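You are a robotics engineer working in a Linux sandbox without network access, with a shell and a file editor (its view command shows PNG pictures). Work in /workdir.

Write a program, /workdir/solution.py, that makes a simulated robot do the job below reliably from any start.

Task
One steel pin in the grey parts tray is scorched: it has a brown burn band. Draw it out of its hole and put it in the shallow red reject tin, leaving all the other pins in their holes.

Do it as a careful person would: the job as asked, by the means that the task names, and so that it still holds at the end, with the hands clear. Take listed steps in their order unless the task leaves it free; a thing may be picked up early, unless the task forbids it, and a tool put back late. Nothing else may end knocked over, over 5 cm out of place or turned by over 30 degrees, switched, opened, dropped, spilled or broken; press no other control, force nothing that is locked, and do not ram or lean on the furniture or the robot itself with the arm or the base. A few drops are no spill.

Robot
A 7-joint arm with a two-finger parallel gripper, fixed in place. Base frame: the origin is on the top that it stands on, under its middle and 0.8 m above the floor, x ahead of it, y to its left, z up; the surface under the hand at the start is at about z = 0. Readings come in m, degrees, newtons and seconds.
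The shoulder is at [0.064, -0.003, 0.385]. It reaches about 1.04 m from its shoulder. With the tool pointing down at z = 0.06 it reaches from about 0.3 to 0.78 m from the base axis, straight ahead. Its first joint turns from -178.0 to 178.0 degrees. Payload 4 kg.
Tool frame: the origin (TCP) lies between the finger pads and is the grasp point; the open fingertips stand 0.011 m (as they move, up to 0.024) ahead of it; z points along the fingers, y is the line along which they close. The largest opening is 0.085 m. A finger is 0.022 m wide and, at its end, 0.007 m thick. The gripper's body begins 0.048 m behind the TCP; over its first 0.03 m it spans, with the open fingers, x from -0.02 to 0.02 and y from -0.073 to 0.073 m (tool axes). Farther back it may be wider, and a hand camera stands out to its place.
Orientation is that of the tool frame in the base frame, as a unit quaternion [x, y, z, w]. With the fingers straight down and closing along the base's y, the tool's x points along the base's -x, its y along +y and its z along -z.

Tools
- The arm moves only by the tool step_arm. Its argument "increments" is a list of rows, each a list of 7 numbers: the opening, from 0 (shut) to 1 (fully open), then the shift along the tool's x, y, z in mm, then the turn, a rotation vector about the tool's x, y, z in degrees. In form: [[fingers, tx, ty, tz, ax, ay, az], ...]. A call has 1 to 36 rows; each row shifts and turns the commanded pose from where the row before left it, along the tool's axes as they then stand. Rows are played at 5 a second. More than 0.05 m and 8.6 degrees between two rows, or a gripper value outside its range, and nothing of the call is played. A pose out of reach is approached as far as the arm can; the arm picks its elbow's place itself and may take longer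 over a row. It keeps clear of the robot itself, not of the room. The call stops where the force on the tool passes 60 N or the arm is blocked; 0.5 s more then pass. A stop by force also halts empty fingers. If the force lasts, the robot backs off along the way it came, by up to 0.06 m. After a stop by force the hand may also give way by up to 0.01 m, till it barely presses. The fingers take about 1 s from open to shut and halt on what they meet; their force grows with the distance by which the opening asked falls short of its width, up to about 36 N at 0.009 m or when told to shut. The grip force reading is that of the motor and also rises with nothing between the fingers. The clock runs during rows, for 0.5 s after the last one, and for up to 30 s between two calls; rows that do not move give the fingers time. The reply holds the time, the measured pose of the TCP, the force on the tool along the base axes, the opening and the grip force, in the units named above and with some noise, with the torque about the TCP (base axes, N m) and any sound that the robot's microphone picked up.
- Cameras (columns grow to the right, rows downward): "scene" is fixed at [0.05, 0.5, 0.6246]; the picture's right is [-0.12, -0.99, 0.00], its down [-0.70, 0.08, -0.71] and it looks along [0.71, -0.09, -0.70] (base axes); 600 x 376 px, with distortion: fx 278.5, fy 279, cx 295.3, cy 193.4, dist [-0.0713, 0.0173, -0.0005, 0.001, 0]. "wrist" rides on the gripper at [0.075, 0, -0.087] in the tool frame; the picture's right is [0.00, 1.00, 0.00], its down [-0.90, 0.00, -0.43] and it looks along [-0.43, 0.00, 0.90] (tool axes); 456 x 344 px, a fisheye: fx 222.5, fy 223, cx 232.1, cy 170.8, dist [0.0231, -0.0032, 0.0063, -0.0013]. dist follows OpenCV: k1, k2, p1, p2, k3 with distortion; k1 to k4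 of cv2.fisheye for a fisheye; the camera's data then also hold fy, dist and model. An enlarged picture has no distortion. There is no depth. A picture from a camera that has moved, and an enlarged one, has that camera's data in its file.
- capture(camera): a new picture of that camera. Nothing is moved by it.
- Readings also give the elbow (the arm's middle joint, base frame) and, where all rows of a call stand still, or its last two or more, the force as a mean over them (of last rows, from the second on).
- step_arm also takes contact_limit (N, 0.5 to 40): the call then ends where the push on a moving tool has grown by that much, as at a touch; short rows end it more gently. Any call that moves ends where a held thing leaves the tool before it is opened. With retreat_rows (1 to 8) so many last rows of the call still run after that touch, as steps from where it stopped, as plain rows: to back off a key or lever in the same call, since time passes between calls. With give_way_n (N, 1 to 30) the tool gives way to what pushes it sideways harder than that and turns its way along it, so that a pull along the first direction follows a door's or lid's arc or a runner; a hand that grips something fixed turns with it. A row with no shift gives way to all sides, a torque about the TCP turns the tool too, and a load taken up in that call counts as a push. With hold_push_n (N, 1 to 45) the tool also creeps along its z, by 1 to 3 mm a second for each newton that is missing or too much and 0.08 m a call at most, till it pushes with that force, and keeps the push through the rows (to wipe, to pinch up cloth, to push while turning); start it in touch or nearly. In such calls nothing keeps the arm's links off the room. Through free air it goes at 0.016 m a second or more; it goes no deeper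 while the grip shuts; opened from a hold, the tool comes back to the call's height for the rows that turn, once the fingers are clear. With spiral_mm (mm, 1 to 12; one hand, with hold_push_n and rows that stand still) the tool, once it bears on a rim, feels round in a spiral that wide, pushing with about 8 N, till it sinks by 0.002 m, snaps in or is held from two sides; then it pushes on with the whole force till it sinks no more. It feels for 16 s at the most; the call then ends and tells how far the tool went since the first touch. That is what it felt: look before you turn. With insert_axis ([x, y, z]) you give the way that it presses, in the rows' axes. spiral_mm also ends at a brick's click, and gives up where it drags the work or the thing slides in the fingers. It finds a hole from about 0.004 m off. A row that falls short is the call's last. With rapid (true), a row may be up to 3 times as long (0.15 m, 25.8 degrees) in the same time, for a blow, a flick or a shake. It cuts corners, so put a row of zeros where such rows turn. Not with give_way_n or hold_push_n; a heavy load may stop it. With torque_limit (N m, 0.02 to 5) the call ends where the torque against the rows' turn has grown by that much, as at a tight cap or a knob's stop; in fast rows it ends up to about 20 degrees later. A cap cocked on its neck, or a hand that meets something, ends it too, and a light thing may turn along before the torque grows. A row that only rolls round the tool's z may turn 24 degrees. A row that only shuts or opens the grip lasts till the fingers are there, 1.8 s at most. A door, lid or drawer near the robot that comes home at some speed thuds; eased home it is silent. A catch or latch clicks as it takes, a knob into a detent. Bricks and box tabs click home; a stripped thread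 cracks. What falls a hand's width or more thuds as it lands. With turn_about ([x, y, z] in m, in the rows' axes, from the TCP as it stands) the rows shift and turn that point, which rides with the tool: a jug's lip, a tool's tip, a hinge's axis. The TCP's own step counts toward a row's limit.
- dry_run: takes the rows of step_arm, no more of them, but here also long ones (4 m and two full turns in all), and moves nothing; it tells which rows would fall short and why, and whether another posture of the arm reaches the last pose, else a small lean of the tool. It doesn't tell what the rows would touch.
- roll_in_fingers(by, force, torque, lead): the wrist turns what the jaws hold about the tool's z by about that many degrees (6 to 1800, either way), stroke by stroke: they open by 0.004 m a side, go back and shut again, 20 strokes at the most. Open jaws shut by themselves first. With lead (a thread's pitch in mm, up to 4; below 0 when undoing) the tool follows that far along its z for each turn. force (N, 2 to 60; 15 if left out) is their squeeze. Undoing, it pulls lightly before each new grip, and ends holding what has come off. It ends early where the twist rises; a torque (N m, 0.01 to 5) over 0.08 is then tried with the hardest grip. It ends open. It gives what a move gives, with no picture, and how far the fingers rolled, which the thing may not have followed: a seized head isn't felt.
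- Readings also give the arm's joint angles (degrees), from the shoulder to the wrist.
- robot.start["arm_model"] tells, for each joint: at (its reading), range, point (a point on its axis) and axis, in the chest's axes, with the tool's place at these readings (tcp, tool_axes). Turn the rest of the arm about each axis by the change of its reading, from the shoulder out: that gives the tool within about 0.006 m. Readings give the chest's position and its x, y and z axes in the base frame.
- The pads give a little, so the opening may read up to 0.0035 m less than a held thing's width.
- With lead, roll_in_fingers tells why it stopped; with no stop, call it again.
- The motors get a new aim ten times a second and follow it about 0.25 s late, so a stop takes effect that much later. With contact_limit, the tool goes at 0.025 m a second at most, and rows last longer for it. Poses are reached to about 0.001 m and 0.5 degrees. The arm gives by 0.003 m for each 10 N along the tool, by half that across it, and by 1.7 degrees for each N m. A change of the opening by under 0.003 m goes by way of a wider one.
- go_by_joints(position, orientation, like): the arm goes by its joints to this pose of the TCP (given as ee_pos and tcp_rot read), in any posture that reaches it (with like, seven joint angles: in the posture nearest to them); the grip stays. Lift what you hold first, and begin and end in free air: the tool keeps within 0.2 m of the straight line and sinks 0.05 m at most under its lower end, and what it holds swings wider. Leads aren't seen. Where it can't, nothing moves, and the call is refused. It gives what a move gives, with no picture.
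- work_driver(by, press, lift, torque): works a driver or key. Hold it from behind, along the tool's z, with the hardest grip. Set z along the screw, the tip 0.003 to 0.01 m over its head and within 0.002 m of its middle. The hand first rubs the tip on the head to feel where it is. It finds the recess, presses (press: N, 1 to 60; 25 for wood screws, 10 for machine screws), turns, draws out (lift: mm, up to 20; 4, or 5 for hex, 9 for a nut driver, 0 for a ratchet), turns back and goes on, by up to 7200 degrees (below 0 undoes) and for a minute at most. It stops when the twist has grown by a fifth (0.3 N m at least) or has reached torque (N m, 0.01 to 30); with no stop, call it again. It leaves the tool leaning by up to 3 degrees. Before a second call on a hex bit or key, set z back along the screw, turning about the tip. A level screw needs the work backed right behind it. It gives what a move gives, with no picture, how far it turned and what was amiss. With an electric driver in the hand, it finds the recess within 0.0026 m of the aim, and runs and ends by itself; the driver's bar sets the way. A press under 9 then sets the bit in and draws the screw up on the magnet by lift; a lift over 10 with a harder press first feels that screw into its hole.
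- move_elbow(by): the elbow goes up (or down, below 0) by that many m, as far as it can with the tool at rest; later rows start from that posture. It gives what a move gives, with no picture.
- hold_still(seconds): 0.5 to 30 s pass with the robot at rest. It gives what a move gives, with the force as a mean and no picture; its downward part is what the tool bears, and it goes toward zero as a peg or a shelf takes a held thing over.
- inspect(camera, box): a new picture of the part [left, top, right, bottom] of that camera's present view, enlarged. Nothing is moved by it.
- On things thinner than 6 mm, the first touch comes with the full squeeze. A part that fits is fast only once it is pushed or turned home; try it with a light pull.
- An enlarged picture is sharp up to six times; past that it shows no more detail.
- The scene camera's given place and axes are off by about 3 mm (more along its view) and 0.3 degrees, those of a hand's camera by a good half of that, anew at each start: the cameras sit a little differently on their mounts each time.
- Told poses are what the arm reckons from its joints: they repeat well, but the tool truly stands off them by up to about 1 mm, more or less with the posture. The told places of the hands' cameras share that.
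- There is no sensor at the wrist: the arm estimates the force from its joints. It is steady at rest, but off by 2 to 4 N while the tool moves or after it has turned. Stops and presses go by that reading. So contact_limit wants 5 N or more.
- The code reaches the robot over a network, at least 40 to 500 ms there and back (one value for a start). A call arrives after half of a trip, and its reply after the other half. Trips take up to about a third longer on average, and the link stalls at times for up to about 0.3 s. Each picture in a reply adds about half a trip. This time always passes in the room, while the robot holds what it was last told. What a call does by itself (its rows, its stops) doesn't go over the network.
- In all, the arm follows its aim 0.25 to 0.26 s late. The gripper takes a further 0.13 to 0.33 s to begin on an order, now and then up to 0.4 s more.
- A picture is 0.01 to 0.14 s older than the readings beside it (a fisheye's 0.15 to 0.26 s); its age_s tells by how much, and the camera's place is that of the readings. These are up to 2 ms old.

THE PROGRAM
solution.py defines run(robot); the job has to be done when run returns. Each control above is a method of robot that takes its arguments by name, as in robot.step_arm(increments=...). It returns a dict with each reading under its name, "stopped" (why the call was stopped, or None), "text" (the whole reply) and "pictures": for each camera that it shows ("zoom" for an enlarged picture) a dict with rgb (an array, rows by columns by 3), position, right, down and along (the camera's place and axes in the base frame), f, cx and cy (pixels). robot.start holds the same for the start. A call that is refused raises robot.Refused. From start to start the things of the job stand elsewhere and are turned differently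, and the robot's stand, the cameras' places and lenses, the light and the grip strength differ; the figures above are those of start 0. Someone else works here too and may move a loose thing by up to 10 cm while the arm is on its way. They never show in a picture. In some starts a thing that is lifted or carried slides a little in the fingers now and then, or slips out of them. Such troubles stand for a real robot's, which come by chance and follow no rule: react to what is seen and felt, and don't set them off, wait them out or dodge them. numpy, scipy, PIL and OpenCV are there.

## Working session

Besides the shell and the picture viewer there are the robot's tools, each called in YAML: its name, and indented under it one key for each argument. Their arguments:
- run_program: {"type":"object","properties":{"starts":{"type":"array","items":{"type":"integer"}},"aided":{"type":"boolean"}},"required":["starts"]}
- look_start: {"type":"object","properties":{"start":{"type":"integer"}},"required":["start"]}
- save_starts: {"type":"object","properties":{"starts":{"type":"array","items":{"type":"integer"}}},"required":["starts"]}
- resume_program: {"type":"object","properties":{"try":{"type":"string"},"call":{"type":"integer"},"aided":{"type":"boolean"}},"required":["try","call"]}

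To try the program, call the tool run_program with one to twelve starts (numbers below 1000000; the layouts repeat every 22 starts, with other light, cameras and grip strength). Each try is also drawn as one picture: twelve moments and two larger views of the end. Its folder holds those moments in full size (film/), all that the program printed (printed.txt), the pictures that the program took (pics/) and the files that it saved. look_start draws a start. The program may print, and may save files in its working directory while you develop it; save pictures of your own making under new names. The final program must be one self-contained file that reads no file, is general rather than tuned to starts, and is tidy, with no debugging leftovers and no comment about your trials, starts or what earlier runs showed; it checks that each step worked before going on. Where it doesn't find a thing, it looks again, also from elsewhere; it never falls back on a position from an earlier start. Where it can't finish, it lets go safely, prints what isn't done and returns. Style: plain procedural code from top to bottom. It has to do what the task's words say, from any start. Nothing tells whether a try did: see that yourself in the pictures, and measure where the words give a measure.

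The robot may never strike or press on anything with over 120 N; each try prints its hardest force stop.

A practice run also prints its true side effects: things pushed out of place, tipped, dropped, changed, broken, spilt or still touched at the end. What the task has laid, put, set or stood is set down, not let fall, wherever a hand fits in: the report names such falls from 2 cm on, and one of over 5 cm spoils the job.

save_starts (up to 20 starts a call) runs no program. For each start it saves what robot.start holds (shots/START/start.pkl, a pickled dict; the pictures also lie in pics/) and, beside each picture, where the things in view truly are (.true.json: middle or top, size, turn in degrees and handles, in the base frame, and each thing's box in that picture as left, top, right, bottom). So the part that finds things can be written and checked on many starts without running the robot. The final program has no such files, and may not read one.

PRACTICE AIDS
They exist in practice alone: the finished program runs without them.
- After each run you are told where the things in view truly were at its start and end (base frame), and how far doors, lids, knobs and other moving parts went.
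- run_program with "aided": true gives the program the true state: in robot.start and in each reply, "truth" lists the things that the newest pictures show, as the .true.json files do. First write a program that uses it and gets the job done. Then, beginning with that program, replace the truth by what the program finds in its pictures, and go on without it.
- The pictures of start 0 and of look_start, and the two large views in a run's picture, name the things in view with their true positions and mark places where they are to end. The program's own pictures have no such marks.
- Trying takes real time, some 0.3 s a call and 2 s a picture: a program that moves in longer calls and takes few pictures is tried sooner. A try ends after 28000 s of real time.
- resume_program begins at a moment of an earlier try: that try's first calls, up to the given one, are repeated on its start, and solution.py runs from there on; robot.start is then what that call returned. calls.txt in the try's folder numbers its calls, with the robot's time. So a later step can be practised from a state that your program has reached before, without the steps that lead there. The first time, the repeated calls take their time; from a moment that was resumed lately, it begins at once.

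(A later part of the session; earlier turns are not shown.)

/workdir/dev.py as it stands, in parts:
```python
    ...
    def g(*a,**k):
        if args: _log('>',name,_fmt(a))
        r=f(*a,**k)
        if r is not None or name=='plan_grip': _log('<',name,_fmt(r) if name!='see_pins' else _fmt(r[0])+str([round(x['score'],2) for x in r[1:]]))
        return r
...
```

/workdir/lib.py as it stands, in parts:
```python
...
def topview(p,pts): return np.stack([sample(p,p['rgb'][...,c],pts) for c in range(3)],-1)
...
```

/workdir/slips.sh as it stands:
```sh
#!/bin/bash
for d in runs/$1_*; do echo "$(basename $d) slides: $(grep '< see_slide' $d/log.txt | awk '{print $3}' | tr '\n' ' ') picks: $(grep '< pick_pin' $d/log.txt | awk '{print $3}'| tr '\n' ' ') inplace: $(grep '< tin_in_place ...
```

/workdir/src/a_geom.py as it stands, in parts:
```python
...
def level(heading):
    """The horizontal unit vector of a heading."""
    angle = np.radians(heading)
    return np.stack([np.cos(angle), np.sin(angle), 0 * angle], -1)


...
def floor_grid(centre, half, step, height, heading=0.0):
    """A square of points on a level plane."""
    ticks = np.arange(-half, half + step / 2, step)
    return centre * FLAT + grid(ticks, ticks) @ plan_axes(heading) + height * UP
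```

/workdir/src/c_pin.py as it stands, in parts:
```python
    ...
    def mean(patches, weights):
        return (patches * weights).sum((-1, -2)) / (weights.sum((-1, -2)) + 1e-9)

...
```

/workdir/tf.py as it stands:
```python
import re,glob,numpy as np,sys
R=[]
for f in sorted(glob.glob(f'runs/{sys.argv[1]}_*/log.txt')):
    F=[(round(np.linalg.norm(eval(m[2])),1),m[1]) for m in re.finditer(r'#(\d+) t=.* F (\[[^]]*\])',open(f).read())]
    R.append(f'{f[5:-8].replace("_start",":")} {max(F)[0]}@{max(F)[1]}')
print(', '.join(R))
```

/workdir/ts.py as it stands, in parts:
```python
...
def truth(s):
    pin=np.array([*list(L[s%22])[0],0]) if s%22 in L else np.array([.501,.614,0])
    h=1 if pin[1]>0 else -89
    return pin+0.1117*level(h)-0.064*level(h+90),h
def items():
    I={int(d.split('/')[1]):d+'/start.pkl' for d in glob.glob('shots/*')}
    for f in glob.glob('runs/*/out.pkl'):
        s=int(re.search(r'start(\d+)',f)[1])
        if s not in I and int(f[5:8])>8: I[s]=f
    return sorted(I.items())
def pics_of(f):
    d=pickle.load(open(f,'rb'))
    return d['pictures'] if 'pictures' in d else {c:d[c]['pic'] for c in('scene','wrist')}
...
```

run_program:
  starts: [1033,1064,1015,1020,1063,1075,511,512,513,514,515,516]

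```text
start 1033: the program ran to its end; ended at 94 s after 46 calls; force stops 0; side effects: none; picture: runs/028_start1033/film.png
truly, at the start (base frame, m): scorched pin middle [0.501, 0.614, 0.056], turned 57.0 degrees; reject tin middle [0.176, 0.588, 0.018], turned -133.0 degrees; broken pin stub middle [0.142, 0.568, 0.01], turned -142.0 degrees; broken pin stub middle [0.171, 0.573, 0.01], turned -127.0 degrees; broken pin stub middle [0.183, 0.607, 0.01], turned -153.0 degrees; broken pin stub middle [0.21, 0.609, 0.01], turned -119.0 degrees; pin rack middle [0.23, 0.315, 0.013], turned 0.0 degrees
truly, at the end (base frame, m): scorched pin middle [0.167, 0.591, 0.01], turned 90.0 degrees; reject tin middle [0.176, 0.588, 0.018], turned -133.0 degrees; broken pin stub middle [0.21, 0.609, 0.01], turned -119.0 degrees; broken pin stub middle [0.183, 0.606, 0.01], turned -153.0 degrees; broken pin stub middle [0.168, 0.566, 0.01], turned -117.0 degrees; broken pin stub middle [0.142, 0.568, 0.01], turned -142.0 degrees; steel pin middle [0.5, 0.646, 0.056], turned 47.0 degrees; steel pin middle [0.5, 0.678, 0.056], turned 37.0 degrees; steel pin middle [0.521, 0.646, 0.056], turned 84.0 degrees; steel pin middle [0.521, 0.614, 0.056], turned 94.0 degrees; steel pin middle [0.52, 0.678, 0.056], turned 74.0 degrees; steel pin middle [0.541, 0.615, 0.056], turned 131.0 degrees; pin rack middle [0.23, 0.315, 0.013], turned 0.0 degrees; parts tray middle [0.618, 0.553, 0.02], turned 1.0 degrees; loader power cable middle [-0.01, 0.996, 0.271]
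Done: the scorched pin lies in the reject tin.

start 1064: the program ran to its end; ended at 90 s after 48 calls; force stops 0; side effects: none; picture: runs/028_start1064/film.png
truly, at the start (base frame, m): scorched pin middle [0.451, 0.614, 0.056], turned 57.0 degrees; reject tin middle [0.146, 0.693, 0.018], turned 147.0 degrees; pin rack middle [0.18, 0.315, 0.013], turned 0.0 degrees; broken pin stub middle [0.13, 0.695, 0.01], turned 153.0 degrees; broken pin stub middle [0.173, 0.664, 0.01], turned 161.0 degrees; broken pin stub middle [0.165, 0.689, 0.01], turned 127.0 degrees; broken pin stub middle [0.12, 0.723, 0.01], turned 138.0 degrees
truly, at the end (base frame, m): scorched pin middle [0.156, 0.673, 0.015], turned 77.0 degrees; reject tin middle [0.146, 0.693, 0.018], turned 147.0 degrees; broken pin stub middle [0.189, 0.657, 0.01], turned -33.0 degrees; broken pin stub middle [0.166, 0.689, 0.01], turned 126.0 degrees; broken pin stub middle [0.137, 0.692, 0.01], turned 154.0 degrees; broken pin stub middle [0.12, 0.723, 0.01], turned 138.0 degrees; steel pin middle [0.45, 0.646, 0.056], turned 47.0 degrees; steel pin middle [0.45, 0.678, 0.056], turned 37.0 degrees; pin rack middle [0.18, 0.315, 0.013], turned 0.0 degrees; steel pin middle [0.471, 0.614, 0.056], turned 94.0 degrees; steel pin middle [0.471, 0.646, 0.056], turned 84.0 degrees; steel pin middle [0.47, 0.678, 0.056], turned 74.0 degrees; steel pin middle [0.491, 0.615, 0.056], turned 131.0 degrees; steel pin middle [0.491, 0.647, 0.056], turned 121.0 degrees; steel pin middle [0.49, 0.678, 0.056], turned 111.0 degrees; steel pin middle [0.511, 0.647, 0.056], turned 158.0 degrees
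Done: the scorched pin lies in the reject tin.

start 1015: the program ran to its end; ended at 93 s after 45 calls; force stops 0; side effects: none; picture: runs/028_start1015/film.png
truly, at the start (base frame, m): scorched pin middle [0.614, -0.551, 0.056], turned -33.0 degrees; reject tin middle [0.58, -0.296, 0.018], turned 88.0 degrees; pin rack middle [0.315, -0.28, 0.013], turned -90.0 degrees; broken pin stub middle [0.592, -0.259, 0.01], turned 79.0 degrees; broken pin stub middle [0.574, -0.281, 0.01], turned 94.0 degrees; cell lamp switch middle [0.128, 0.155, 0.27], turned to 35.0 degrees (shut -35.0, open 35.0); reset button middle [0.133, 0.155, 0.375], slid to -0.0 (shut 0.0, open 0.004); broken pin stub middle [0.587, -0.314, 0.01], turned 68.0 degrees; broken pin stub middle [0.569, -0.334, 0.01], turned 102.0 degrees; emergency stop button middle [0.114, 0.197, 0.19], slid to 0.0 (shut 0.0, open 0.008)
truly, at the end (base frame, m): scorched pin middle [0.585, -0.294, 0.01], turned -59.0 degrees; reject tin middle [0.58, -0.296, 0.018], turned 88.0 degrees; broken pin stub middle [0.569, -0.334, 0.01], turned 102.0 degrees; broken pin stub middle [0.587, -0.316, 0.01], turned 68.0 degrees; broken pin stub middle [0.571, -0.271, 0.01], turned 98.0 degrees; broken pin stub middle [0.592, -0.259, 0.01], turned 79.0 degrees; pin rack middle [0.315, -0.28, 0.013], turned -90.0 degrees; steel pin middle [0.646, -0.55, 0.056], turned -43.0 degrees; steel pin middle [0.614, -0.571, 0.056], turned 4.0 degrees; steel pin middle [0.646, -0.571, 0.056], turned -6.0 degrees; steel pin middle [0.678, -0.55, 0.056], turned -53.0 degrees; steel pin middle [0.615, -0.591, 0.056], turned 41.0 degrees; steel pin middle [0.678, -0.57, 0.056], turned -16.0 degrees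; steel pin middle [0.647, -0.591, 0.056], turned 31.0 degrees; steel pin middle [0.615, -0.612, 0.056], turned 78.0 degrees; steel pin middle [0.678, -0.59, 0.056], turned 21.0 degrees
truly, parts that move: cell lamp switch turns from -35 (shut) to 35 (open) degrees: 35 at the start, 35 to 35 on the way, 35 at the end; reset button slides from 0 (shut) to 4 (open) mm: -0 at the start, -0 to -0 on the way, -0 at the end; emergency stop button slides from 0 (shut) to 8 (open) mm: 0 at the start, 0 to 0 on the way, 0 at the end
Done: the scorched pin lies in the reject tin.

start 1020: the program ran to its end; ended at 84 s after 46 calls; force stops 0; side effects: none; picture: runs/028_start1020/film.png
truly, at the start (base frame, m): scorched pin middle [0.451, 0.614, 0.056], turned 57.0 degrees; reject tin middle [0.146, 0.693, 0.018], turned 147.0 degrees; pin rack middle [0.18, 0.315, 0.013], turned 0.0 degrees; broken pin stub middle [0.13, 0.695, 0.01], turned 153.0 degrees; broken pin stub middle [0.173, 0.664, 0.01], turned 161.0 degrees
truly, at the end (base frame, m): scorched pin middle [0.142, 0.696, 0.02], turned 76.0 degrees; reject tin middle [0.146, 0.693, 0.018], turned 147.0 degrees; broken pin stub middle [0.173, 0.664, 0.01], turned 161.0 degrees; broken pin stub middle [0.164, 0.691, 0.01], turned 127.0 degrees; broken pin stub middle [0.126, 0.698, 0.01], turned 153.0 degrees; broken pin stub middle [0.121, 0.723, 0.01], turned 138.0 degrees; steel pin middle [0.45, 0.646, 0.056], turned 47.0 degrees; steel pin middle [0.45, 0.678, 0.056], turned 37.0 degrees; steel pin middle [0.471, 0.614, 0.056], turned 94.0 degrees; steel pin middle [0.471, 0.646, 0.056], turned 84.0 degrees; pin rack middle [0.18, 0.315, 0.013], turned 0.0 degrees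; steel pin middle [0.47, 0.678, 0.056], turned 74.0 degrees; steel pin middle [0.491, 0.647, 0.056], turned 121.0 degrees; steel pin middle [0.49, 0.678, 0.056], turned 111.0 degrees; steel pin middle [0.511, 0.679, 0.056], turned 148.0 degrees; parts tray middle [0.568, 0.553, 0.02], turned 1.0 degrees
Done: the scorched pin lies in the reject tin.

start 1063: the program ran to its end; ended at 95 s after 46 calls; force stops 0; side effects: none; picture: runs/028_start1063/film.png
truly, at the start (base frame, m): scorched pin middle [0.451, 0.614, 0.056], turned 57.0 degrees; reject tin middle [0.13, 0.584, 0.018], turned -115.0 degrees; broken pin stub middle [0.104, 0.555, 0.01], turned -124.0 degrees; broken pin stub middle [0.13, 0.568, 0.01], turned -109.0 degrees; broken pin stub middle [0.131, 0.604, 0.01], turned -135.0 degrees; broken pin stub middle [0.155, 0.615, 0.01], turned -101.0 degrees; pin rack middle [0.18, 0.315, 0.013], turned 0.0 degrees
truly, at the end (base frame, m): scorched pin middle [0.124, 0.583, 0.01], turned 100.0 degrees; reject tin middle [0.13, 0.584, 0.018], turned -115.0 degrees; broken pin stub middle [0.155, 0.615, 0.01], turned -101.0 degrees; broken pin stub middle [0.136, 0.611, 0.01], turned -126.0 degrees; broken pin stub middle [0.13, 0.563, 0.01], turned -107.0 degrees; broken pin stub middle [0.104, 0.555, 0.01], turned -124.0 degrees; steel pin middle [0.45, 0.646, 0.056], turned 47.0 degrees; steel pin middle [0.471, 0.646, 0.056], turned 84.0 degrees; steel pin middle [0.471, 0.614, 0.056], turned 94.0 degrees; steel pin middle [0.491, 0.647, 0.056], turned 121.0 degrees; steel pin middle [0.491, 0.615, 0.056], turned 131.0 degrees; steel pin middle [0.511, 0.647, 0.056], turned 158.0 degrees; steel pin middle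 [0.512, 0.615, 0.056], turned 168.0 degrees; pin rack middle [0.18, 0.315, 0.013], turned 0.0 degrees; steel pin middle [0.532, 0.615, 0.056], turned -155.0 degrees; steel pin middle [0.552, 0.616, 0.056], turned -118.0 degrees
Done: the scorched pin lies in the reject tin.

start 1075: the program ran to its end; ended at 96 s after 47 calls; force stops 0; side effects: none; picture: runs/028_start1075/film.png
truly, at the start (base frame, m): scorched pin middle [0.614, -0.551, 0.056], turned -33.0 degrees; reject tin middle [0.614, -0.315, 0.018], turned -146.0 degrees; pin rack middle [0.315, -0.28, 0.013], turned -90.0 degrees
truly, at the end (base frame, m): scorched pin middle [0.601, -0.309, 0.019], turned -20.0 degrees; reject tin middle [0.614, -0.315, 0.018], turned -146.0 degrees; broken pin stub middle [0.577, -0.327, 0.01], turned -155.0 degrees; broken pin stub middle [0.606, -0.329, 0.01], turned -140.0 degrees; broken pin stub middle [0.625, -0.299, 0.01], turned -166.0 degrees; broken pin stub middle [0.652, -0.302, 0.01], turned -132.0 degrees; pin rack middle [0.315, -0.28, 0.013], turned -90.0 degrees; steel pin middle [0.646, -0.55, 0.056], turned -43.0 degrees; steel pin middle [0.614, -0.571, 0.056], turned 4.0 degrees; steel pin middle [0.678, -0.55, 0.056], turned -53.0 degrees; steel pin middle [0.646, -0.571, 0.056], turned -6.0 degrees; steel pin middle [0.615, -0.592, 0.056], turned 41.0 degrees; steel pin middle [0.615, -0.612, 0.056], turned 78.0 degrees; steel pin middle [0.615, -0.632, 0.056], turned 115.0 degrees; steel pin middle [0.647, -0.632, 0.056], turned 105.0 degrees; steel pin middle [0.616, -0.652, 0.056], turned 152.0 degrees
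Done: the scorched pin lies in the reject tin.

start 511: the program ran to its end; ended at 84 s after 43 calls; force stops 0; side effects: none; picture: runs/028_start511/film.png
truly, at the start (base frame, m): scorched pin middle [0.614, -0.551, 0.056], turned -33.0 degrees; reject tin middle [0.477, -0.208, 0.018], turned 66.0 degrees; broken pin stub middle [0.452, -0.239, 0.01], turned 80.0 degrees; pin rack middle [0.315, -0.28, 0.013], turned -90.0 degrees; broken pin stub middle [0.477, -0.228, 0.01], turned 46.0 degrees; broken pin stub middle [0.477, -0.192, 0.01], turned 72.0 degrees; broken pin stub middle [0.502, -0.178, 0.01], turned 57.0 degrees; steel pin middle [0.614, -0.571, 0.056], turned 4.0 degrees; steel pin middle [0.646, -0.55, 0.056], turned -43.0 degrees; steel pin middle [0.615, -0.591, 0.056], turned 41.0 degrees; steel pin middle [0.646, -0.571, 0.056], turned -6.0 degrees; steel pin middle [0.678, -0.55, 0.056], turned -53.0 degrees; steel pin middle [0.615, -0.612, 0.056], turned 78.0 degrees; steel pin middle [0.647, -0.591, 0.056], turned 31.0 degrees; steel pin middle [0.678, -0.57, 0.056], turned -16.0 degrees; steel pin middle [0.615, -0.632, 0.056], turned 115.0 degrees
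truly, at the end (base frame, m): scorched pin middle [0.466, -0.217, 0.01], turned 35.0 degrees; reject tin middle [0.477, -0.208, 0.018], turned 66.0 degrees; broken pin stub middle [0.449, -0.255, 0.01], turned -100.0 degrees; broken pin stub middle [0.469, -0.24, 0.01], turned -129.0 degrees; pin rack middle [0.315, -0.28, 0.013], turned -90.0 degrees; broken pin stub middle [0.48, -0.181, 0.01], turned -108.0 degrees; broken pin stub middle [0.502, -0.178, 0.01], turned 57.0 degrees; steel pin middle [0.614, -0.571, 0.056], turned 4.0 degrees; steel pin middle [0.646, -0.55, 0.056], turned -43.0 degrees; steel pin middle [0.615, -0.591, 0.056], turned 41.0 degrees; steel pin middle [0.646, -0.571, 0.056], turned -6.0 degrees; steel pin middle [0.678, -0.55, 0.056], turned -53.0 degrees; steel pin middle [0.647, -0.591, 0.056], turned 31.0 degrees; steel pin middle [0.615, -0.612, 0.056], turned 78.0 degrees; steel pin middle [0.678, -0.57, 0.056], turned -16.0 degrees
Done: the scorched pin lies in the reject tin.

start 512: the program ran to its end; ended at 86 s after 43 calls; force stops 0; side effects: none; picture: runs/028_start512/film.png
truly, at the start (base frame, m): scorched pin middle [0.501, 0.614, 0.056], turned 57.0 degrees; reject tin middle [0.189, 0.601, 0.018], turned -10.0 degrees; pin rack middle [0.23, 0.315, 0.013], turned 0.0 degrees; broken pin stub middle [0.224, 0.584, 0.01], turned -19.0 degrees; broken pin stub middle [0.17, 0.597, 0.01], turned -30.0 degrees; broken pin stub middle [0.204, 0.605, 0.01], turned -4.0 degrees; broken pin stub middle [0.153, 0.617, 0.01], turned 4.0 degrees
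truly, at the end (base frame, m): scorched pin middle [0.191, 0.612, 0.018], turned 55.0 degrees; reject tin middle [0.189, 0.601, 0.018], turned -10.0 degrees; broken pin stub middle [0.224, 0.584, 0.01], turned -19.0 degrees; broken pin stub middle [0.17, 0.596, 0.01], turned -30.0 degrees; broken pin stub middle [0.204, 0.605, 0.01], turned -4.0 degrees; broken pin stub middle [0.153, 0.617, 0.01], turned 4.0 degrees; pin rack middle [0.23, 0.315, 0.013], turned 0.0 degrees; steel pin middle [0.5, 0.646, 0.056], turned 47.0 degrees; steel pin middle [0.521, 0.614, 0.056], turned 94.0 degrees; steel pin middle [0.5, 0.678, 0.056], turned 37.0 degrees; steel pin middle [0.521, 0.646, 0.056], turned 84.0 degrees; steel pin middle [0.541, 0.615, 0.056], turned 131.0 degrees; steel pin middle [0.52, 0.678, 0.056], turned 74.0 degrees; steel pin middle [0.541, 0.647, 0.056], turned 121.0 degrees; steel pin middle [0.54, 0.678, 0.056], turned 111.0 degrees; steel pin middle [0.562, 0.615, 0.056], turned 168.0 degrees
Done: the scorched pin lies in the reject tin.

start 513: the program ran to its end; ended at 86 s after 47 calls; force stops 0; side effects: none; picture: runs/028_start513/film.png
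truly, at the start (base frame, m): scorched pin middle [0.451, 0.614, 0.056], turned 57.0 degrees; reject tin middle [0.13, 0.584, 0.018], turned -115.0 degrees; broken pin stub middle [0.104, 0.555, 0.01], turned -124.0 degrees; broken pin stub middle [0.13, 0.568, 0.01], turned -109.0 degrees; broken pin stub middle [0.131, 0.604, 0.01], turned -135.0 degrees
truly, at the end (base frame, m): scorched pin middle [0.128, 0.589, 0.01], turned 60.0 degrees; reject tin middle [0.13, 0.584, 0.018], turned -115.0 degrees; broken pin stub middle [0.155, 0.615, 0.01], turned -101.0 degrees; broken pin stub middle [0.133, 0.607, 0.01], turned -134.0 degrees; broken pin stub middle [0.13, 0.568, 0.01], turned -109.0 degrees; broken pin stub middle [0.104, 0.555, 0.01], turned -124.0 degrees; steel pin middle [0.45, 0.678, 0.056], turned 37.0 degrees; steel pin middle [0.45, 0.646, 0.056], turned 47.0 degrees; steel pin middle [0.47, 0.678, 0.056], turned 74.0 degrees; steel pin middle [0.471, 0.646, 0.056], turned 84.0 degrees; steel pin middle [0.471, 0.614, 0.056], turned 94.0 degrees; steel pin middle [0.49, 0.678, 0.056], turned 111.0 degrees; steel pin middle [0.491, 0.647, 0.056], turned 121.0 degrees; steel pin middle [0.491, 0.615, 0.056], turned 131.0 degrees; steel pin middle [0.511, 0.679, 0.056], turned 148.0 degrees; steel pin middle [0.511, 0.647, 0.056], turned 158.0 degrees
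Done: the scorched pin lies in the reject tin.

start 514: the program ran to its end; ended at 73 s after 42 calls; force stops 0; side effects: none; picture: runs/028_start514/film.png
truly, at the start (base frame, m): scorched pin middle [0.451, 0.614, 0.056], turned 57.0 degrees; reject tin middle [0.146, 0.693, 0.018], turned 147.0 degrees; broken pin stub middle [0.173, 0.664, 0.01], turned 161.0 degrees; pin rack middle [0.18, 0.315, 0.013], turned 0.0 degrees; broken pin stub middle [0.165, 0.689, 0.01], turned 127.0 degrees; broken pin stub middle [0.13, 0.695, 0.01], turned 153.0 degrees; broken pin stub middle [0.12, 0.723, 0.01], turned 138.0 degrees; steel pin middle [0.45, 0.646, 0.056], turned 47.0 degrees; steel pin middle [0.471, 0.614, 0.056], turned 94.0 degrees; steel pin middle [0.45, 0.678, 0.056], turned 37.0 degrees; steel pin middle [0.471, 0.646, 0.056], turned 84.0 degrees; steel pin middle [0.491, 0.615, 0.056], turned 131.0 degrees; steel pin middle [0.47, 0.678, 0.056], turned 74.0 degrees; steel pin middle [0.491, 0.647, 0.056], turned 121.0 degrees; steel pin middle [0.512, 0.615, 0.056], turned 168.0 degrees; steel pin middle [0.49, 0.678, 0.056], turned 111.0 degrees
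truly, at the end (base frame, m): scorched pin middle [0.149, 0.689, 0.022], turned 70.0 degrees; reject tin middle [0.146, 0.693, 0.018], turned 147.0 degrees; broken pin stub middle [0.173, 0.664, 0.01], turned 161.0 degrees; broken pin stub middle [0.165, 0.689, 0.01], turned 127.0 degrees; broken pin stub middle [0.13, 0.695, 0.01], turned 153.0 degrees; broken pin stub middle [0.12, 0.723, 0.01], turned 138.0 degrees; steel pin middle [0.45, 0.646, 0.056], turned 47.0 degrees; steel pin middle [0.45, 0.678, 0.056], turned 37.0 degrees; steel pin middle [0.471, 0.614, 0.056], turned 94.0 degrees; steel pin middle [0.471, 0.646, 0.056], turned 84.0 degrees; pin rack middle [0.18, 0.315, 0.013], turned 0.0 degrees; steel pin middle [0.47, 0.678, 0.056], turned 74.0 degrees; steel pin middle [0.491, 0.615, 0.056], turned 131.0 degrees; steel pin middle [0.491, 0.647, 0.056], turned 121.0 degrees; steel pin middle [0.49, 0.678, 0.056], turned 111.0 degrees; steel pin middle [0.512, 0.615, 0.056], turned 168.0 degrees
Done: the scorched pin lies in the reject tin.

start 515: the program ran to its end; ended at 85 s after 46 calls; force stops 0; side effects: none; picture: runs/028_start515/film.png
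truly, at the start (base frame, m): scorched pin middle [0.451, 0.614, 0.056], turned 57.0 degrees; reject tin middle [0.146, 0.662, 0.018], turned 72.0 degrees; broken pin stub middle [0.124, 0.629, 0.01], turned 86.0 degrees; pin rack middle [0.18, 0.315, 0.013], turned 0.0 degrees; broken pin stub middle [0.148, 0.642, 0.01], turned 52.0 degrees; broken pin stub middle [0.144, 0.678, 0.01], turned 78.0 degrees; broken pin stub middle [0.168, 0.694, 0.01], turned 63.0 degrees
truly, at the end (base frame, m): scorched pin middle [0.159, 0.681, 0.01], turned -135.0 degrees; reject tin middle [0.146, 0.662, 0.018], turned 72.0 degrees; broken pin stub middle [0.147, 0.642, 0.01], turned 53.0 degrees; broken pin stub middle [0.124, 0.629, 0.01], turned 86.0 degrees; broken pin stub middle [0.143, 0.672, 0.01], turned 78.0 degrees; broken pin stub middle [0.169, 0.695, 0.01], turned 59.0 degrees; steel pin middle [0.45, 0.646, 0.056], turned 47.0 degrees; steel pin middle [0.45, 0.678, 0.056], turned 37.0 degrees; pin rack middle [0.18, 0.315, 0.013], turned 0.0 degrees; steel pin middle [0.471, 0.614, 0.056], turned 94.0 degrees; steel pin middle [0.471, 0.646, 0.056], turned 84.0 degrees; steel pin middle [0.47, 0.678, 0.056], turned 74.0 degrees; steel pin middle [0.491, 0.615, 0.056], turned 131.0 degrees; steel pin middle [0.491, 0.647, 0.056], turned 121.0 degrees; steel pin middle [0.49, 0.678, 0.056], turned 111.0 degrees; steel pin middle [0.511, 0.647, 0.056], turned 158.0 degrees
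Done: the scorched pin lies in the reject tin.

start 516: the program ran to its end; ended at 86 s after 41 calls; force stops 0; side effects: none; picture: runs/028_start516/film.png
truly, at the start (base frame, m): scorched pin middle [0.501, 0.614, 0.056], turned 57.0 degrees; reject tin middle [0.206, 0.655, 0.018], turned -152.0 degrees; broken pin stub middle [0.168, 0.647, 0.01], turned -161.0 degrees; pin rack middle [0.23, 0.315, 0.013], turned 0.0 degrees; broken pin stub middle [0.196, 0.642, 0.01], turned -146.0 degrees
truly, at the end (base frame, m): scorched pin middle [0.199, 0.658, 0.01], turned 71.0 degrees; reject tin middle [0.206, 0.655, 0.018], turned -152.0 degrees; broken pin stub middle [0.191, 0.636, 0.01], turned -138.0 degrees; broken pin stub middle [0.168, 0.647, 0.01], turned -161.0 degrees; broken pin stub middle [0.219, 0.67, 0.01], turned -172.0 degrees; broken pin stub middle [0.245, 0.664, 0.01], turned -138.0 degrees; pin rack middle [0.23, 0.315, 0.013], turned 0.0 degrees; steel pin middle [0.5, 0.646, 0.056], turned 47.0 degrees; steel pin middle [0.5, 0.678, 0.056], turned 37.0 degrees; steel pin middle [0.521, 0.614, 0.056], turned 94.0 degrees; steel pin middle [0.521, 0.646, 0.056], turned 84.0 degrees; steel pin middle [0.52, 0.678, 0.056], turned 74.0 degrees; steel pin middle [0.541, 0.615, 0.056], turned 131.0 degrees; steel pin middle [0.541, 0.647, 0.056], turned 121.0 degrees; steel pin middle [0.54, 0.678, 0.056], turned 111.0 degrees; steel pin middle [0.562, 0.615, 0.056], turned 168.0 degrees
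Done: the scorched pin lies in the reject tin.
```

```bash
cd /workdir && P=$(ls runs | tail -1 | cut -c1-3); ./slips.sh $P; python tf.py $P
```

```text
028_start1015 slides: -0.0030  picks: True  inplace: True  tri: 70 70  tray: -14 10 -13 23 36 41  press: 0 reach: 0 
028_start1020 slides: 0.0000  picks: True  inplace: True  tri: 70 65  tray: 00 21 40 59  press: 0 reach: 0 
028_start1033 slides: 0.0000  picks: True  inplace: True  tri: 67 50  tray: -02 00 -00 21 31 34  press: 0 reach: 0 
028_start1063 slides: 0.0000  picks: True  inplace: True  tri: 73 73  tray: 19 22 44 64  press: 0 reach: 0 
028_start1064 slides: -0.0140 -0.0010  picks: True  inplace: True True  tri: 73 54  tray: -05 02 04 22 35 46  press: 0 reach: 0 
028_start1075 slides: -0.0040  picks: True  inplace: True  tri: 72 57  tray: 15 14 37 49  press: 0 reach: 0 
028_start511 slides: 0.0000  picks: True  inplace: True  tri: 68 65  tray: 63 57 60  press: 0 reach: 0 
028_start512 slides: -0.0010  picks: True  inplace: True  tri: 70 57  tray: 66 22 39  press: 0 reach: 0 
028_start513 slides: 0.0000  picks: True  inplace: True  tri: 65 74  tray: -03 -01 01 23 32 42  press: 0 reach: 0 
028_start514 slides: -0.0010  picks: True  inplace: True  tri: 67 62  tray: 59 36 51  press: 0 reach: 0 
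028_start515 slides: -0.0010  picks: True  inplace: True  tri: 63 63  tray: -00 13 00 29 43 48  press: 0 reach: 0 
028_start516 slides: 0.0000  picks: True  inplace: True  tri: 72 61  tray: 25 17 43  press: 0 reach: 0 
028:1015 5.6@17, 028:1020 4.0@31, 028:1033 3.4@28, 028:1063 5.6@39, 028:1064 4.5@34, 028:1075 4.1@29, 028:511 3.7@7, 028:512 4.1@41, 028:513 3.5@9, 028:514 3.6@15, 028:515 7.1@29, 028:516 5.3@5
```

```bash
cd /workdir && cat > t.py <<'E'
from ts import *
tried={int(re.search(r'start(\d+)',f)[1]) for f in glob.glob('runs/0*') if int(f[5:8])>8}
rows=[]
for s,f in items():
    p=pics_of(f)['wrist']; c,h=truth(s); pts=floor_grid(c-0.47*level(h)-0.1*level(h+90),0.12,0.004,0,h)
    v=topview(p,pts).reshape(-1,3).astype(float); v=v[v.min(1)>50]
    if len(v)<200: continue
    m=np.median(v,0); g=p['rgb'].astype(np.float32).mean(-1)
    hp=g-cv2.GaussianBlur(g,(0,0),1.0); noise=np.median(np.abs(hp[40:160,130:330]))
    gx=np.abs(np.diff(g[190:260,90:370],axis=1)); g3=np.abs(g[190:260,95:370]-g[190:260,90:365]); sharp=np.percentile(gx,99)/np.percentile(g3,99)
    rows.append((s,m.mean(),np.log(m[0]/m[1]),np.log(m[1]/m[2]),np.log(m[0]/m[2]),np.log(m[0]*m[2]/m[1]**2),noise,sharp))
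R=np.array(rows); print(len(R))
for k,n in enumerate('bright r/g g/b r/b magenta noise sharp'.split(),1):
    o=np.argsort(R[:,k]); f=lambda i: f"{int(R[i,0])}{'*' if int(R[i,0]) in tried else ''}:{R[i,k]:.2f}"
    print(n,[f(i) for i in o[:4]],round(np.median(R[:,k]),2),[f(i) for i in o[-4:]])
E
python t.py
```

```text
143
bright ['309*:126.00', '401*:129.00', '203*:132.67', '52*:133.00'] 178.67 ['402*:231.00', '1072:241.00', '1069*:253.67', '513*:255.00']
r/g ['1000:-0.07', '1019:-0.05', '1011:-0.04', '100*:-0.04'] 0.02 ['1073:0.07', '311*:0.07', '1030:0.09', '1052:0.11']
g/b ['1048:-0.06', '1019:-0.05', '1060:-0.02', '1026:-0.02'] 0.06 ['1030:0.12', '1009:0.12', '505*:0.13', '401*:0.15']
r/b ['1019:-0.09', '1000:-0.06', '1048:-0.05', '1060:-0.05'] 0.09 ['311*:0.19', '1052:0.21', '401*:0.21', '1030:0.22']
magenta ['1009:-0.10', '308*:-0.09', '1000:-0.09', '410*:-0.09'] -0.05 ['1073:0.02', '1070:0.03', '1026:0.06', '1048:0.07']
noise ['1043:0.42', '200*:0.44', '503*:0.46', '1036*:0.49'] 0.87 ['401*:1.68', '59*:1.68', '1*:1.72', '1070:1.75']
sharp ['301*:0.23', '1037:0.26', '1031:0.27', '1039:0.27'] 0.44 ['1042*:0.71', '1063*:0.73', '52*:0.74', '404*:0.75']
```

run_program:
  starts: [1000,1019,1048,1052,1030,1026,1070,1072,1037,1009]

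```text
start 1000: the program ran to its end; ended at 85 s after 42 calls; force stops 0; side effects: none; picture: runs/029_start1000/film.png
truly, at the start (base frame, m): scorched pin middle [0.501, 0.614, 0.056], turned 57.0 degrees; reject tin middle [0.206, 0.655, 0.018], turned -152.0 degrees; pin rack middle [0.23, 0.315, 0.013], turned 0.0 degrees
truly, at the end (base frame, m): scorched pin middle [0.197, 0.659, 0.01], turned 71.0 degrees; reject tin middle [0.206, 0.655, 0.018], turned -152.0 degrees; broken pin stub middle [0.189, 0.635, 0.01], turned -136.0 degrees; broken pin stub middle [0.168, 0.647, 0.01], turned -161.0 degrees; broken pin stub middle [0.245, 0.664, 0.01], turned -138.0 degrees; broken pin stub middle [0.219, 0.67, 0.01], turned -172.0 degrees; pin rack middle [0.23, 0.315, 0.013], turned 0.0 degrees; steel pin middle [0.5, 0.646, 0.056], turned 47.0 degrees; steel pin middle [0.5, 0.678, 0.056], turned 37.0 degrees; steel pin middle [0.521, 0.614, 0.056], turned 94.0 degrees; steel pin middle [0.521, 0.646, 0.056], turned 84.0 degrees; steel pin middle [0.52, 0.678, 0.056], turned 74.0 degrees; steel pin middle [0.541, 0.615, 0.056], turned 131.0 degrees; steel pin middle [0.541, 0.647, 0.056], turned 121.0 degrees; steel pin middle [0.54, 0.678, 0.056], turned 111.0 degrees; steel pin middle [0.562, 0.615, 0.056], turned 168.0 degrees
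Done: the scorched pin lies in the reject tin.

start 1019: the program ran to its end; ended at 82 s after 43 calls; force stops 0; side effects: none; picture: runs/029_start1019/film.png
truly, at the start (base frame, m): scorched pin middle [0.451, 0.614, 0.056], turned 57.0 degrees; reject tin middle [0.13, 0.584, 0.018], turned -115.0 degrees; broken pin stub middle [0.104, 0.555, 0.01], turned -124.0 degrees; broken pin stub middle [0.13, 0.568, 0.01], turned -109.0 degrees; broken pin stub middle [0.131, 0.604, 0.01], turned -135.0 degrees; broken pin stub middle [0.155, 0.615, 0.01], turned -101.0 degrees; pin rack middle [0.18, 0.315, 0.013], turned 0.0 degrees
truly, at the end (base frame, m): scorched pin middle [0.126, 0.584, 0.01], turned 100.0 degrees; reject tin middle [0.13, 0.584, 0.018], turned -115.0 degrees; broken pin stub middle [0.155, 0.615, 0.01], turned -101.0 degrees; broken pin stub middle [0.134, 0.609, 0.01], turned -132.0 degrees; broken pin stub middle [0.129, 0.558, 0.01], turned -107.0 degrees; broken pin stub middle [0.104, 0.555, 0.01], turned -124.0 degrees; steel pin middle [0.45, 0.646, 0.056], turned 47.0 degrees; steel pin middle [0.45, 0.678, 0.056], turned 37.0 degrees; steel pin middle [0.471, 0.646, 0.056], turned 84.0 degrees; steel pin middle [0.47, 0.678, 0.056], turned 74.0 degrees; steel pin middle [0.471, 0.614, 0.056], turned 94.0 degrees; steel pin middle [0.491, 0.647, 0.056], turned 121.0 degrees; steel pin middle [0.49, 0.678, 0.056], turned 111.0 degrees; steel pin middle [0.491, 0.615, 0.056], turned 131.0 degrees; steel pin middle [0.511, 0.647, 0.056], turned 158.0 degrees; steel pin middle [0.511, 0.679, 0.056], turned 148.0 degrees
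Done: the scorched pin lies in the reject tin.

start 1048: the program ran to its end; ended at 92 s after 41 calls; force stops 0; side effects: none; picture: runs/029_start1048/film.png
truly, at the start (base frame, m): scorched pin middle [0.501, 0.614, 0.056], turned 57.0 degrees; reject tin middle [0.245, 0.5, 0.018], turned -142.0 degrees; pin rack middle [0.23, 0.315, 0.013], turned 0.0 degrees; broken pin stub middle [0.281, 0.516, 0.01], turned -128.0 degrees; broken pin stub middle [0.238, 0.486, 0.01], turned -136.0 degrees; broken pin stub middle [0.255, 0.517, 0.01], turned -162.0 degrees; steel pin middle [0.521, 0.614, 0.056], turned 94.0 degrees; broken pin stub middle [0.209, 0.485, 0.01], turned -151.0 degrees; steel pin middle [0.541, 0.615, 0.056], turned 131.0 degrees; steel pin middle [0.562, 0.615, 0.056], turned 168.0 degrees; parts tray middle [0.618, 0.553, 0.02], turned 1.0 degrees; steel pin middle [0.5, 0.646, 0.056], turned 47.0 degrees; steel pin middle [0.582, 0.615, 0.056], turned -155.0 degrees; steel pin middle [0.521, 0.646, 0.056], turned 84.0 degrees; steel pin middle [0.541, 0.647, 0.056], turned 121.0 degrees; steel pin middle [0.602, 0.616, 0.056], turned -118.0 degrees
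truly, at the end (base frame, m): scorched pin middle [0.236, 0.505, 0.01], turned 81.0 degrees; reject tin middle [0.245, 0.5, 0.018], turned -142.0 degrees; broken pin stub middle [0.281, 0.516, 0.01], turned -128.0 degrees; broken pin stub middle [0.233, 0.48, 0.01], turned -133.0 degrees; broken pin stub middle [0.256, 0.518, 0.01], turned -162.0 degrees; broken pin stub middle [0.208, 0.485, 0.01], turned -151.0 degrees; pin rack middle [0.23, 0.315, 0.013], turned 0.0 degrees; steel pin middle [0.521, 0.614, 0.056], turned 94.0 degrees; steel pin middle [0.5, 0.646, 0.056], turned 47.0 degrees; steel pin middle [0.541, 0.615, 0.056], turned 131.0 degrees; steel pin middle [0.521, 0.646, 0.056], turned 84.0 degrees; steel pin middle [0.5, 0.678, 0.056], turned 37.0 degrees; steel pin middle [0.562, 0.615, 0.056], turned 168.0 degrees; steel pin middle [0.541, 0.647, 0.056], turned 121.0 degrees; steel pin middle [0.52, 0.678, 0.056], turned 74.0 degrees; steel pin middle [0.582, 0.615, 0.056], turned -155.0 degrees
Done: the scorched pin lies in the reject tin.

start 1052: the program ran to its end; ended at 77 s after 42 calls; force stops 0; side effects: none; picture: runs/029_start1052/film.png
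truly, at the start (base frame, m): scorched pin middle [0.501, 0.614, 0.056], turned 57.0 degrees; reject tin middle [0.325, 0.617, 0.018], turned -90.0 degrees; pin rack middle [0.23, 0.315, 0.013], turned 0.0 degrees; broken pin stub middle [0.314, 0.579, 0.01], turned -99.0 degrees; broken pin stub middle [0.332, 0.603, 0.01], turned -84.0 degrees; broken pin stub middle [0.317, 0.635, 0.01], turned -110.0 degrees; broken pin stub middle [0.335, 0.656, 0.01], turned -76.0 degrees
truly, at the end (base frame, m): scorched pin middle [0.32, 0.604, 0.021], turned 47.0 degrees; reject tin middle [0.325, 0.617, 0.018], turned -90.0 degrees; broken pin stub middle [0.314, 0.579, 0.01], turned -99.0 degrees; broken pin stub middle [0.334, 0.601, 0.01], turned -88.0 degrees; broken pin stub middle [0.317, 0.635, 0.01], turned -110.0 degrees; broken pin stub middle [0.335, 0.656, 0.01], turned -76.0 degrees; steel pin middle [0.5, 0.646, 0.056], turned 47.0 degrees; steel pin middle [0.521, 0.614, 0.056], turned 94.0 degrees; steel pin middle [0.5, 0.678, 0.056], turned 37.0 degrees; steel pin middle [0.541, 0.615, 0.056], turned 131.0 degrees; steel pin middle [0.52, 0.678, 0.056], turned 74.0 degrees; steel pin middle [0.562, 0.615, 0.056], turned 168.0 degrees; pin rack middle [0.23, 0.315, 0.013], turned 0.0 degrees; steel pin middle [0.582, 0.615, 0.056], turned -155.0 degrees; steel pin middle [0.602, 0.616, 0.056], turned -118.0 degrees; parts tray middle [0.618, 0.552, 0.02], turned 1.0 degrees
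Done: the scorched pin lies in the reject tin.

start 1030: the program ran to its end; ended at 77 s after 42 calls; force stops 0; side effects: pin tipped; pin was pushed out of place; picture: runs/029_start1030/film.png
truly, at the start (base frame, m): reject tin middle [0.325, 0.617, 0.018], turned -90.0 degrees; pin rack middle [0.23, 0.315, 0.013], turned 0.0 degrees; broken pin stub middle [0.314, 0.579, 0.01], turned -99.0 degrees; cell lamp switch middle [-0.205, 0.128, 0.27], turned to 35.0 degrees (shut -35.0, open 35.0); reset button middle [-0.205, 0.133, 0.375], slid to -0.0 (shut 0.0, open 0.004); broken pin stub middle [0.332, 0.603, 0.01], turned -84.0 degrees; broken pin stub middle [0.317, 0.635, 0.01], turned -110.0 degrees; emergency stop button middle [-0.247, 0.114, 0.19], slid to 0.0 (shut 0.0, open 0.008); collet switch middle [-0.205, 0.128, 0.455], turned to -35.0 degrees (shut -35.0, open 35.0)
truly, at the end (base frame, m): scorched pin middle [0.308, 0.603, 0.014], turned 46.0 degrees; reject tin middle [0.325, 0.617, 0.018], turned -90.0 degrees; broken pin stub middle [0.314, 0.579, 0.01], turned -99.0 degrees; broken pin stub middle [0.332, 0.602, 0.01], turned -84.0 degrees; steel pin middle [0.337, 0.622, 0.01], turned -118.0 degrees; broken pin stub middle [0.322, 0.646, 0.01], turned 68.0 degrees; broken pin stub middle [0.335, 0.658, 0.01], turned -77.0 degrees; steel pin middle [0.5, 0.678, 0.056], turned 37.0 degrees; steel pin middle [0.541, 0.615, 0.056], turned 131.0 degrees; pin rack middle [0.23, 0.315, 0.013], turned 0.0 degrees; steel pin middle [0.52, 0.678, 0.056], turned 74.0 degrees; steel pin middle [0.562, 0.615, 0.056], turned 168.0 degrees; steel pin middle [0.582, 0.615, 0.056], turned -155.0 degrees; steel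 pin middle [0.602, 0.616, 0.056], turned -118.0 degrees; parts tray middle [0.618, 0.553, 0.02], turned 1.0 degrees; steel pin middle [0.623, 0.616, 0.056], turned -81.0 degrees
truly, parts that move: cell lamp switch turns from -35 (shut) to 35 (open) degrees: 35 at the start, 35 to 35 on the way, 35 at the end; reset button slides from 0 (shut) to 4 (open) mm: -0 at the start, -0 to -0 on the way, -0 at the end; emergency stop button slides from 0 (shut) to 8 (open) mm: 0 at the start, 0 to 0 on the way, 0 at the end; collet switch turns from -35 (shut) to 35 (open) degrees: -35 at the start, -35 to -35 on the way, -35 at the end; trigger lock turns from 0 (shut) to 30 (open) degrees: -0 at the start, -0 to -0 on the way, -0 at the end; wash gun trigger turns from 0 (shut) to 14 (open) degrees: -0 at the start, -0 to -0 on the way, -0 at the end
Done: the scorched pin lies in the reject tin.

start 1026: the program ran to its end; ended at 78 s after 42 calls; force stops 0; side effects: none; picture: runs/029_start1026/film.png
truly, at the start (base frame, m): scorched pin middle [0.501, 0.614, 0.056], turned 57.0 degrees; reject tin middle [0.245, 0.5, 0.018], turned -142.0 degrees; pin rack middle [0.23, 0.315, 0.013], turned 0.0 degrees; broken pin stub middle [0.281, 0.516, 0.01], turned -128.0 degrees; broken pin stub middle [0.238, 0.486, 0.01], turned -136.0 degrees; broken pin stub middle [0.255, 0.517, 0.01], turned -162.0 degrees; broken pin stub middle [0.209, 0.485, 0.01], turned -151.0 degrees; steel pin middle [0.521, 0.614, 0.056], turned 94.0 degrees; steel pin middle [0.541, 0.615, 0.056], turned 131.0 degrees; steel pin middle [0.5, 0.646, 0.056], turned 47.0 degrees; steel pin middle [0.562, 0.615, 0.056], turned 168.0 degrees; steel pin middle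 [0.521, 0.646, 0.056], turned 84.0 degrees; parts tray middle [0.618, 0.553, 0.02], turned 1.0 degrees; steel pin middle [0.582, 0.615, 0.056], turned -155.0 degrees; steel pin middle [0.541, 0.647, 0.056], turned 121.0 degrees; steel pin middle [0.602, 0.616, 0.056], turned -118.0 degrees
truly, at the end (base frame, m): scorched pin middle [0.239, 0.506, 0.01], turned 69.0 degrees; reject tin middle [0.245, 0.5, 0.018], turned -142.0 degrees; broken pin stub middle [0.232, 0.474, 0.01], turned 48.0 degrees; broken pin stub middle [0.281, 0.516, 0.01], turned -128.0 degrees; broken pin stub middle [0.255, 0.517, 0.01], turned -162.0 degrees; broken pin stub middle [0.209, 0.485, 0.01], turned -151.0 degrees; pin rack middle [0.23, 0.315, 0.013], turned 0.0 degrees; steel pin middle [0.521, 0.614, 0.056], turned 94.0 degrees; steel pin middle [0.5, 0.646, 0.056], turned 47.0 degrees; steel pin middle [0.541, 0.615, 0.056], turned 131.0 degrees; steel pin middle [0.521, 0.646, 0.056], turned 84.0 degrees; steel pin middle [0.5, 0.678, 0.056], turned 37.0 degrees; steel pin middle [0.562, 0.615, 0.056], turned 168.0 degrees; steel pin middle [0.541, 0.647, 0.056], turned 121.0 degrees; steel pin middle [0.52, 0.678, 0.056], turned 74.0 degrees; steel pin middle [0.582, 0.615, 0.056], turned -155.0 degrees
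Done: the scorched pin lies in the reject tin.

start 1070: the program ran to its end; ended at 86 s after 42 calls; force stops 0; side effects: none; picture: runs/029_start1070/film.png
truly, at the start (base frame, m): scorched pin middle [0.501, 0.614, 0.056], turned 57.0 degrees; reject tin middle [0.245, 0.5, 0.018], turned -142.0 degrees; pin rack middle [0.23, 0.315, 0.013], turned 0.0 degrees; broken pin stub middle [0.238, 0.486, 0.01], turned -136.0 degrees; broken pin stub middle [0.209, 0.485, 0.01], turned -151.0 degrees; broken pin stub middle [0.281, 0.516, 0.01], turned -128.0 degrees; broken pin stub middle [0.255, 0.517, 0.01], turned -162.0 degrees
truly, at the end (base frame, m): scorched pin middle [0.24, 0.5, 0.01], turned 73.0 degrees; reject tin middle [0.245, 0.5, 0.018], turned -142.0 degrees; broken pin stub middle [0.238, 0.484, 0.01], turned -134.0 degrees; broken pin stub middle [0.281, 0.516, 0.01], turned -128.0 degrees; broken pin stub middle [0.255, 0.517, 0.01], turned -162.0 degrees; broken pin stub middle [0.209, 0.485, 0.01], turned -151.0 degrees; pin rack middle [0.23, 0.315, 0.013], turned 0.0 degrees; steel pin middle [0.521, 0.614, 0.056], turned 94.0 degrees; steel pin middle [0.5, 0.646, 0.056], turned 47.0 degrees; steel pin middle [0.541, 0.615, 0.056], turned 131.0 degrees; steel pin middle [0.521, 0.646, 0.056], turned 84.0 degrees; steel pin middle [0.5, 0.678, 0.056], turned 37.0 degrees; steel pin middle [0.562, 0.615, 0.056], turned 168.0 degrees; steel pin middle [0.541, 0.647, 0.056], turned 121.0 degrees; steel pin middle [0.52, 0.678, 0.056], turned 74.0 degrees; steel pin middle [0.582, 0.615, 0.056], turned -155.0 degrees
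Done: the scorched pin lies in the reject tin.

start 1072: the program ran to its end; ended at 84 s after 41 calls; force stops 0; side effects: none; picture: runs/029_start1072/film.png
truly, at the start (base frame, m): scorched pin middle [0.501, 0.614, 0.056], turned 57.0 degrees; reject tin middle [0.195, 0.692, 0.018], turned 90.0 degrees
truly, at the end (base frame, m): scorched pin middle [0.19, 0.678, 0.02], turned 38.0 degrees; reject tin middle [0.195, 0.692, 0.018], turned 90.0 degrees; broken pin stub middle [0.185, 0.653, 0.01], turned 104.0 degrees; broken pin stub middle [0.204, 0.67, 0.01], turned 75.0 degrees; broken pin stub middle [0.188, 0.706, 0.01], turned 96.0 degrees; broken pin stub middle [0.206, 0.73, 0.01], turned 81.0 degrees; pin rack middle [0.23, 0.315, 0.013], turned 0.0 degrees; steel pin middle [0.5, 0.646, 0.056], turned 47.0 degrees; steel pin middle [0.5, 0.678, 0.056], turned 37.0 degrees; steel pin middle [0.521, 0.614, 0.056], turned 94.0 degrees; steel pin middle [0.521, 0.646, 0.056], turned 84.0 degrees; steel pin middle [0.52, 0.678, 0.056], turned 74.0 degrees; steel pin middle [0.541, 0.615, 0.056], turned 131.0 degrees; steel pin middle [0.541, 0.647, 0.056], turned 121.0 degrees; steel pin middle [0.54, 0.678, 0.056], turned 111.0 degrees; steel pin middle [0.562, 0.615, 0.056], turned 168.0 degrees
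Done: the scorched pin lies in the reject tin.

start 1037: the program ran to its end; ended at 138 s after 67 calls; force stops 0; side effects: none; picture: runs/029_start1037/film.png
truly, at the start (base frame, m): scorched pin middle [0.614, -0.551, 0.056], turned -33.0 degrees; reject tin middle [0.58, -0.296, 0.018], turned 88.0 degrees; broken pin stub middle [0.592, -0.259, 0.01], turned 79.0 degrees; broken pin stub middle [0.574, -0.281, 0.01], turned 94.0 degrees; broken pin stub middle [0.587, -0.314, 0.01], turned 68.0 degrees; broken pin stub middle [0.569, -0.334, 0.01], turned 102.0 degrees; pin rack middle [0.315, -0.28, 0.013], turned -90.0 degrees
truly, at the end (base frame, m): scorched pin middle [0.585, -0.292, 0.01], turned -60.0 degrees; reject tin middle [0.58, -0.296, 0.018], turned 88.0 degrees; broken pin stub middle [0.569, -0.334, 0.01], turned 102.0 degrees; broken pin stub middle [0.587, -0.316, 0.01], turned 68.0 degrees; broken pin stub middle [0.572, -0.27, 0.01], turned 98.0 degrees; broken pin stub middle [0.592, -0.259, 0.01], turned 79.0 degrees; pin rack middle [0.315, -0.28, 0.013], turned -90.0 degrees; steel pin middle [0.646, -0.55, 0.056], turned -43.0 degrees; steel pin middle [0.614, -0.571, 0.056], turned 4.0 degrees; steel pin middle [0.678, -0.55, 0.056], turned -53.0 degrees; steel pin middle [0.646, -0.571, 0.056], turned -6.0 degrees; steel pin middle [0.615, -0.591, 0.056], turned 41.0 degrees; steel pin middle [0.678, -0.57, 0.056], turned -16.0 degrees; steel pin middle [0.647, -0.591, 0.056], turned 31.0 degrees; steel pin middle [0.615, -0.612, 0.056], turned 78.0 degrees; steel pin middle [0.678, -0.59, 0.056], turned 21.0 degrees
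Done: the scorched pin lies in the reject tin.

start 1009: the program ran to its end; ended at 94 s after 43 calls; force stops 0; side effects: none; picture: runs/029_start1009/film.png
truly, at the start (base frame, m): scorched pin middle [0.614, -0.551, 0.056], turned -33.0 degrees; reject tin middle [0.614, -0.315, 0.018], turned -146.0 degrees; pin rack middle [0.315, -0.28, 0.013], turned -90.0 degrees; broken pin stub middle [0.577, -0.327, 0.01], turned -155.0 degrees; broken pin stub middle [0.606, -0.329, 0.01], turned -140.0 degrees; broken pin stub middle [0.625, -0.299, 0.01], turned -166.0 degrees; steel pin middle [0.614, -0.571, 0.056], turned 4.0 degrees; steel pin middle [0.615, -0.592, 0.056], turned 41.0 degrees
truly, at the end (base frame, m): scorched pin middle [0.597, -0.315, 0.019], turned -21.0 degrees; reject tin middle [0.614, -0.315, 0.018], turned -146.0 degrees; broken pin stub middle [0.651, -0.302, 0.01], turned -132.0 degrees; broken pin stub middle [0.604, -0.331, 0.01], turned -127.0 degrees; broken pin stub middle [0.625, -0.299, 0.01], turned -166.0 degrees; broken pin stub middle [0.577, -0.327, 0.01], turned -155.0 degrees; steel pin middle [0.678, -0.55, 0.056], turned -53.0 degrees; steel pin middle [0.646, -0.55, 0.056], turned -43.0 degrees; steel pin middle [0.678, -0.57, 0.056], turned -16.0 degrees; steel pin middle [0.646, -0.571, 0.056], turned -6.0 degrees; steel pin middle [0.614, -0.571, 0.056], turned 4.0 degrees; steel pin middle [0.678, -0.59, 0.056], turned 21.0 degrees; steel pin middle [0.646, -0.591, 0.056], turned 31.0 degrees; steel pin middle [0.615, -0.592, 0.056], turned 41.0 degrees; steel pin middle [0.679, -0.611, 0.056], turned 58.0 degrees; steel pin middle [0.647, -0.611, 0.056], turned 68.0 degrees
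Done: the scorched pin lies in the reject tin.
```

```bash
cd /workdir && P=$(ls runs | tail -1 | cut -c1-3); ./slips.sh $P; python tf.py $P
```

```text
029_start1000 slides: -0.0010  picks: True  inplace: True  tri: 65 60  tray: 70 38 50  press: 0 reach: 0 
029_start1009 slides: 0.0010  picks: True  inplace: True  tri: 72 45  tray: 62 41 57  press: 0 reach: 0 
029_start1019 slides: -0.0010  picks: True  inplace: True  tri: 65 73  tray: 55 -01 53  press: 0 reach: 0 
029_start1026 slides: -0.0010  picks: True  inplace: True  tri: 70 53  tray: 82 37 51  press: 0 reach: 0 
029_start1030 slides: -0.0010  picks: True  inplace: True  tri: 72 63  tray: 23 -05 48  press: 0 reach: 0 
029_start1037 slides: -0.0020  picks: False True  inplace: True  tri: 67 69 70  tray: 54 11 43 40  press: 0 reach: 0 
029_start1048 slides: -0.0020  picks: True  inplace: True  tri: 74 68  tray: 27 48 52  press: 0 reach: 0 
029_start1052 slides: -0.0020  picks: True  inplace: True  tri: 71 70  tray: 18 25 48  press: 0 reach: 0 
029_start1070 slides: -0.0010  picks: True  inplace: True  tri: 68 77  tray: 67 22 41  press: 0 reach: 0 
029_start1072 slides: -0.0010  picks: True  inplace: True  tri: 73 67  tray: 77 -07 54  press: 0 reach: 0 
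029:1000 3.6@29, 029:1009 6.9@26, 029:1019 5.2@37, 029:1026 3.5@34, 029:1030 4.5@42, 029:1037 3.5@13, 029:1048 4.4@5, 029:1052 4.6@5, 029:1070 5.3@25, 029:1072 3.6@30
```

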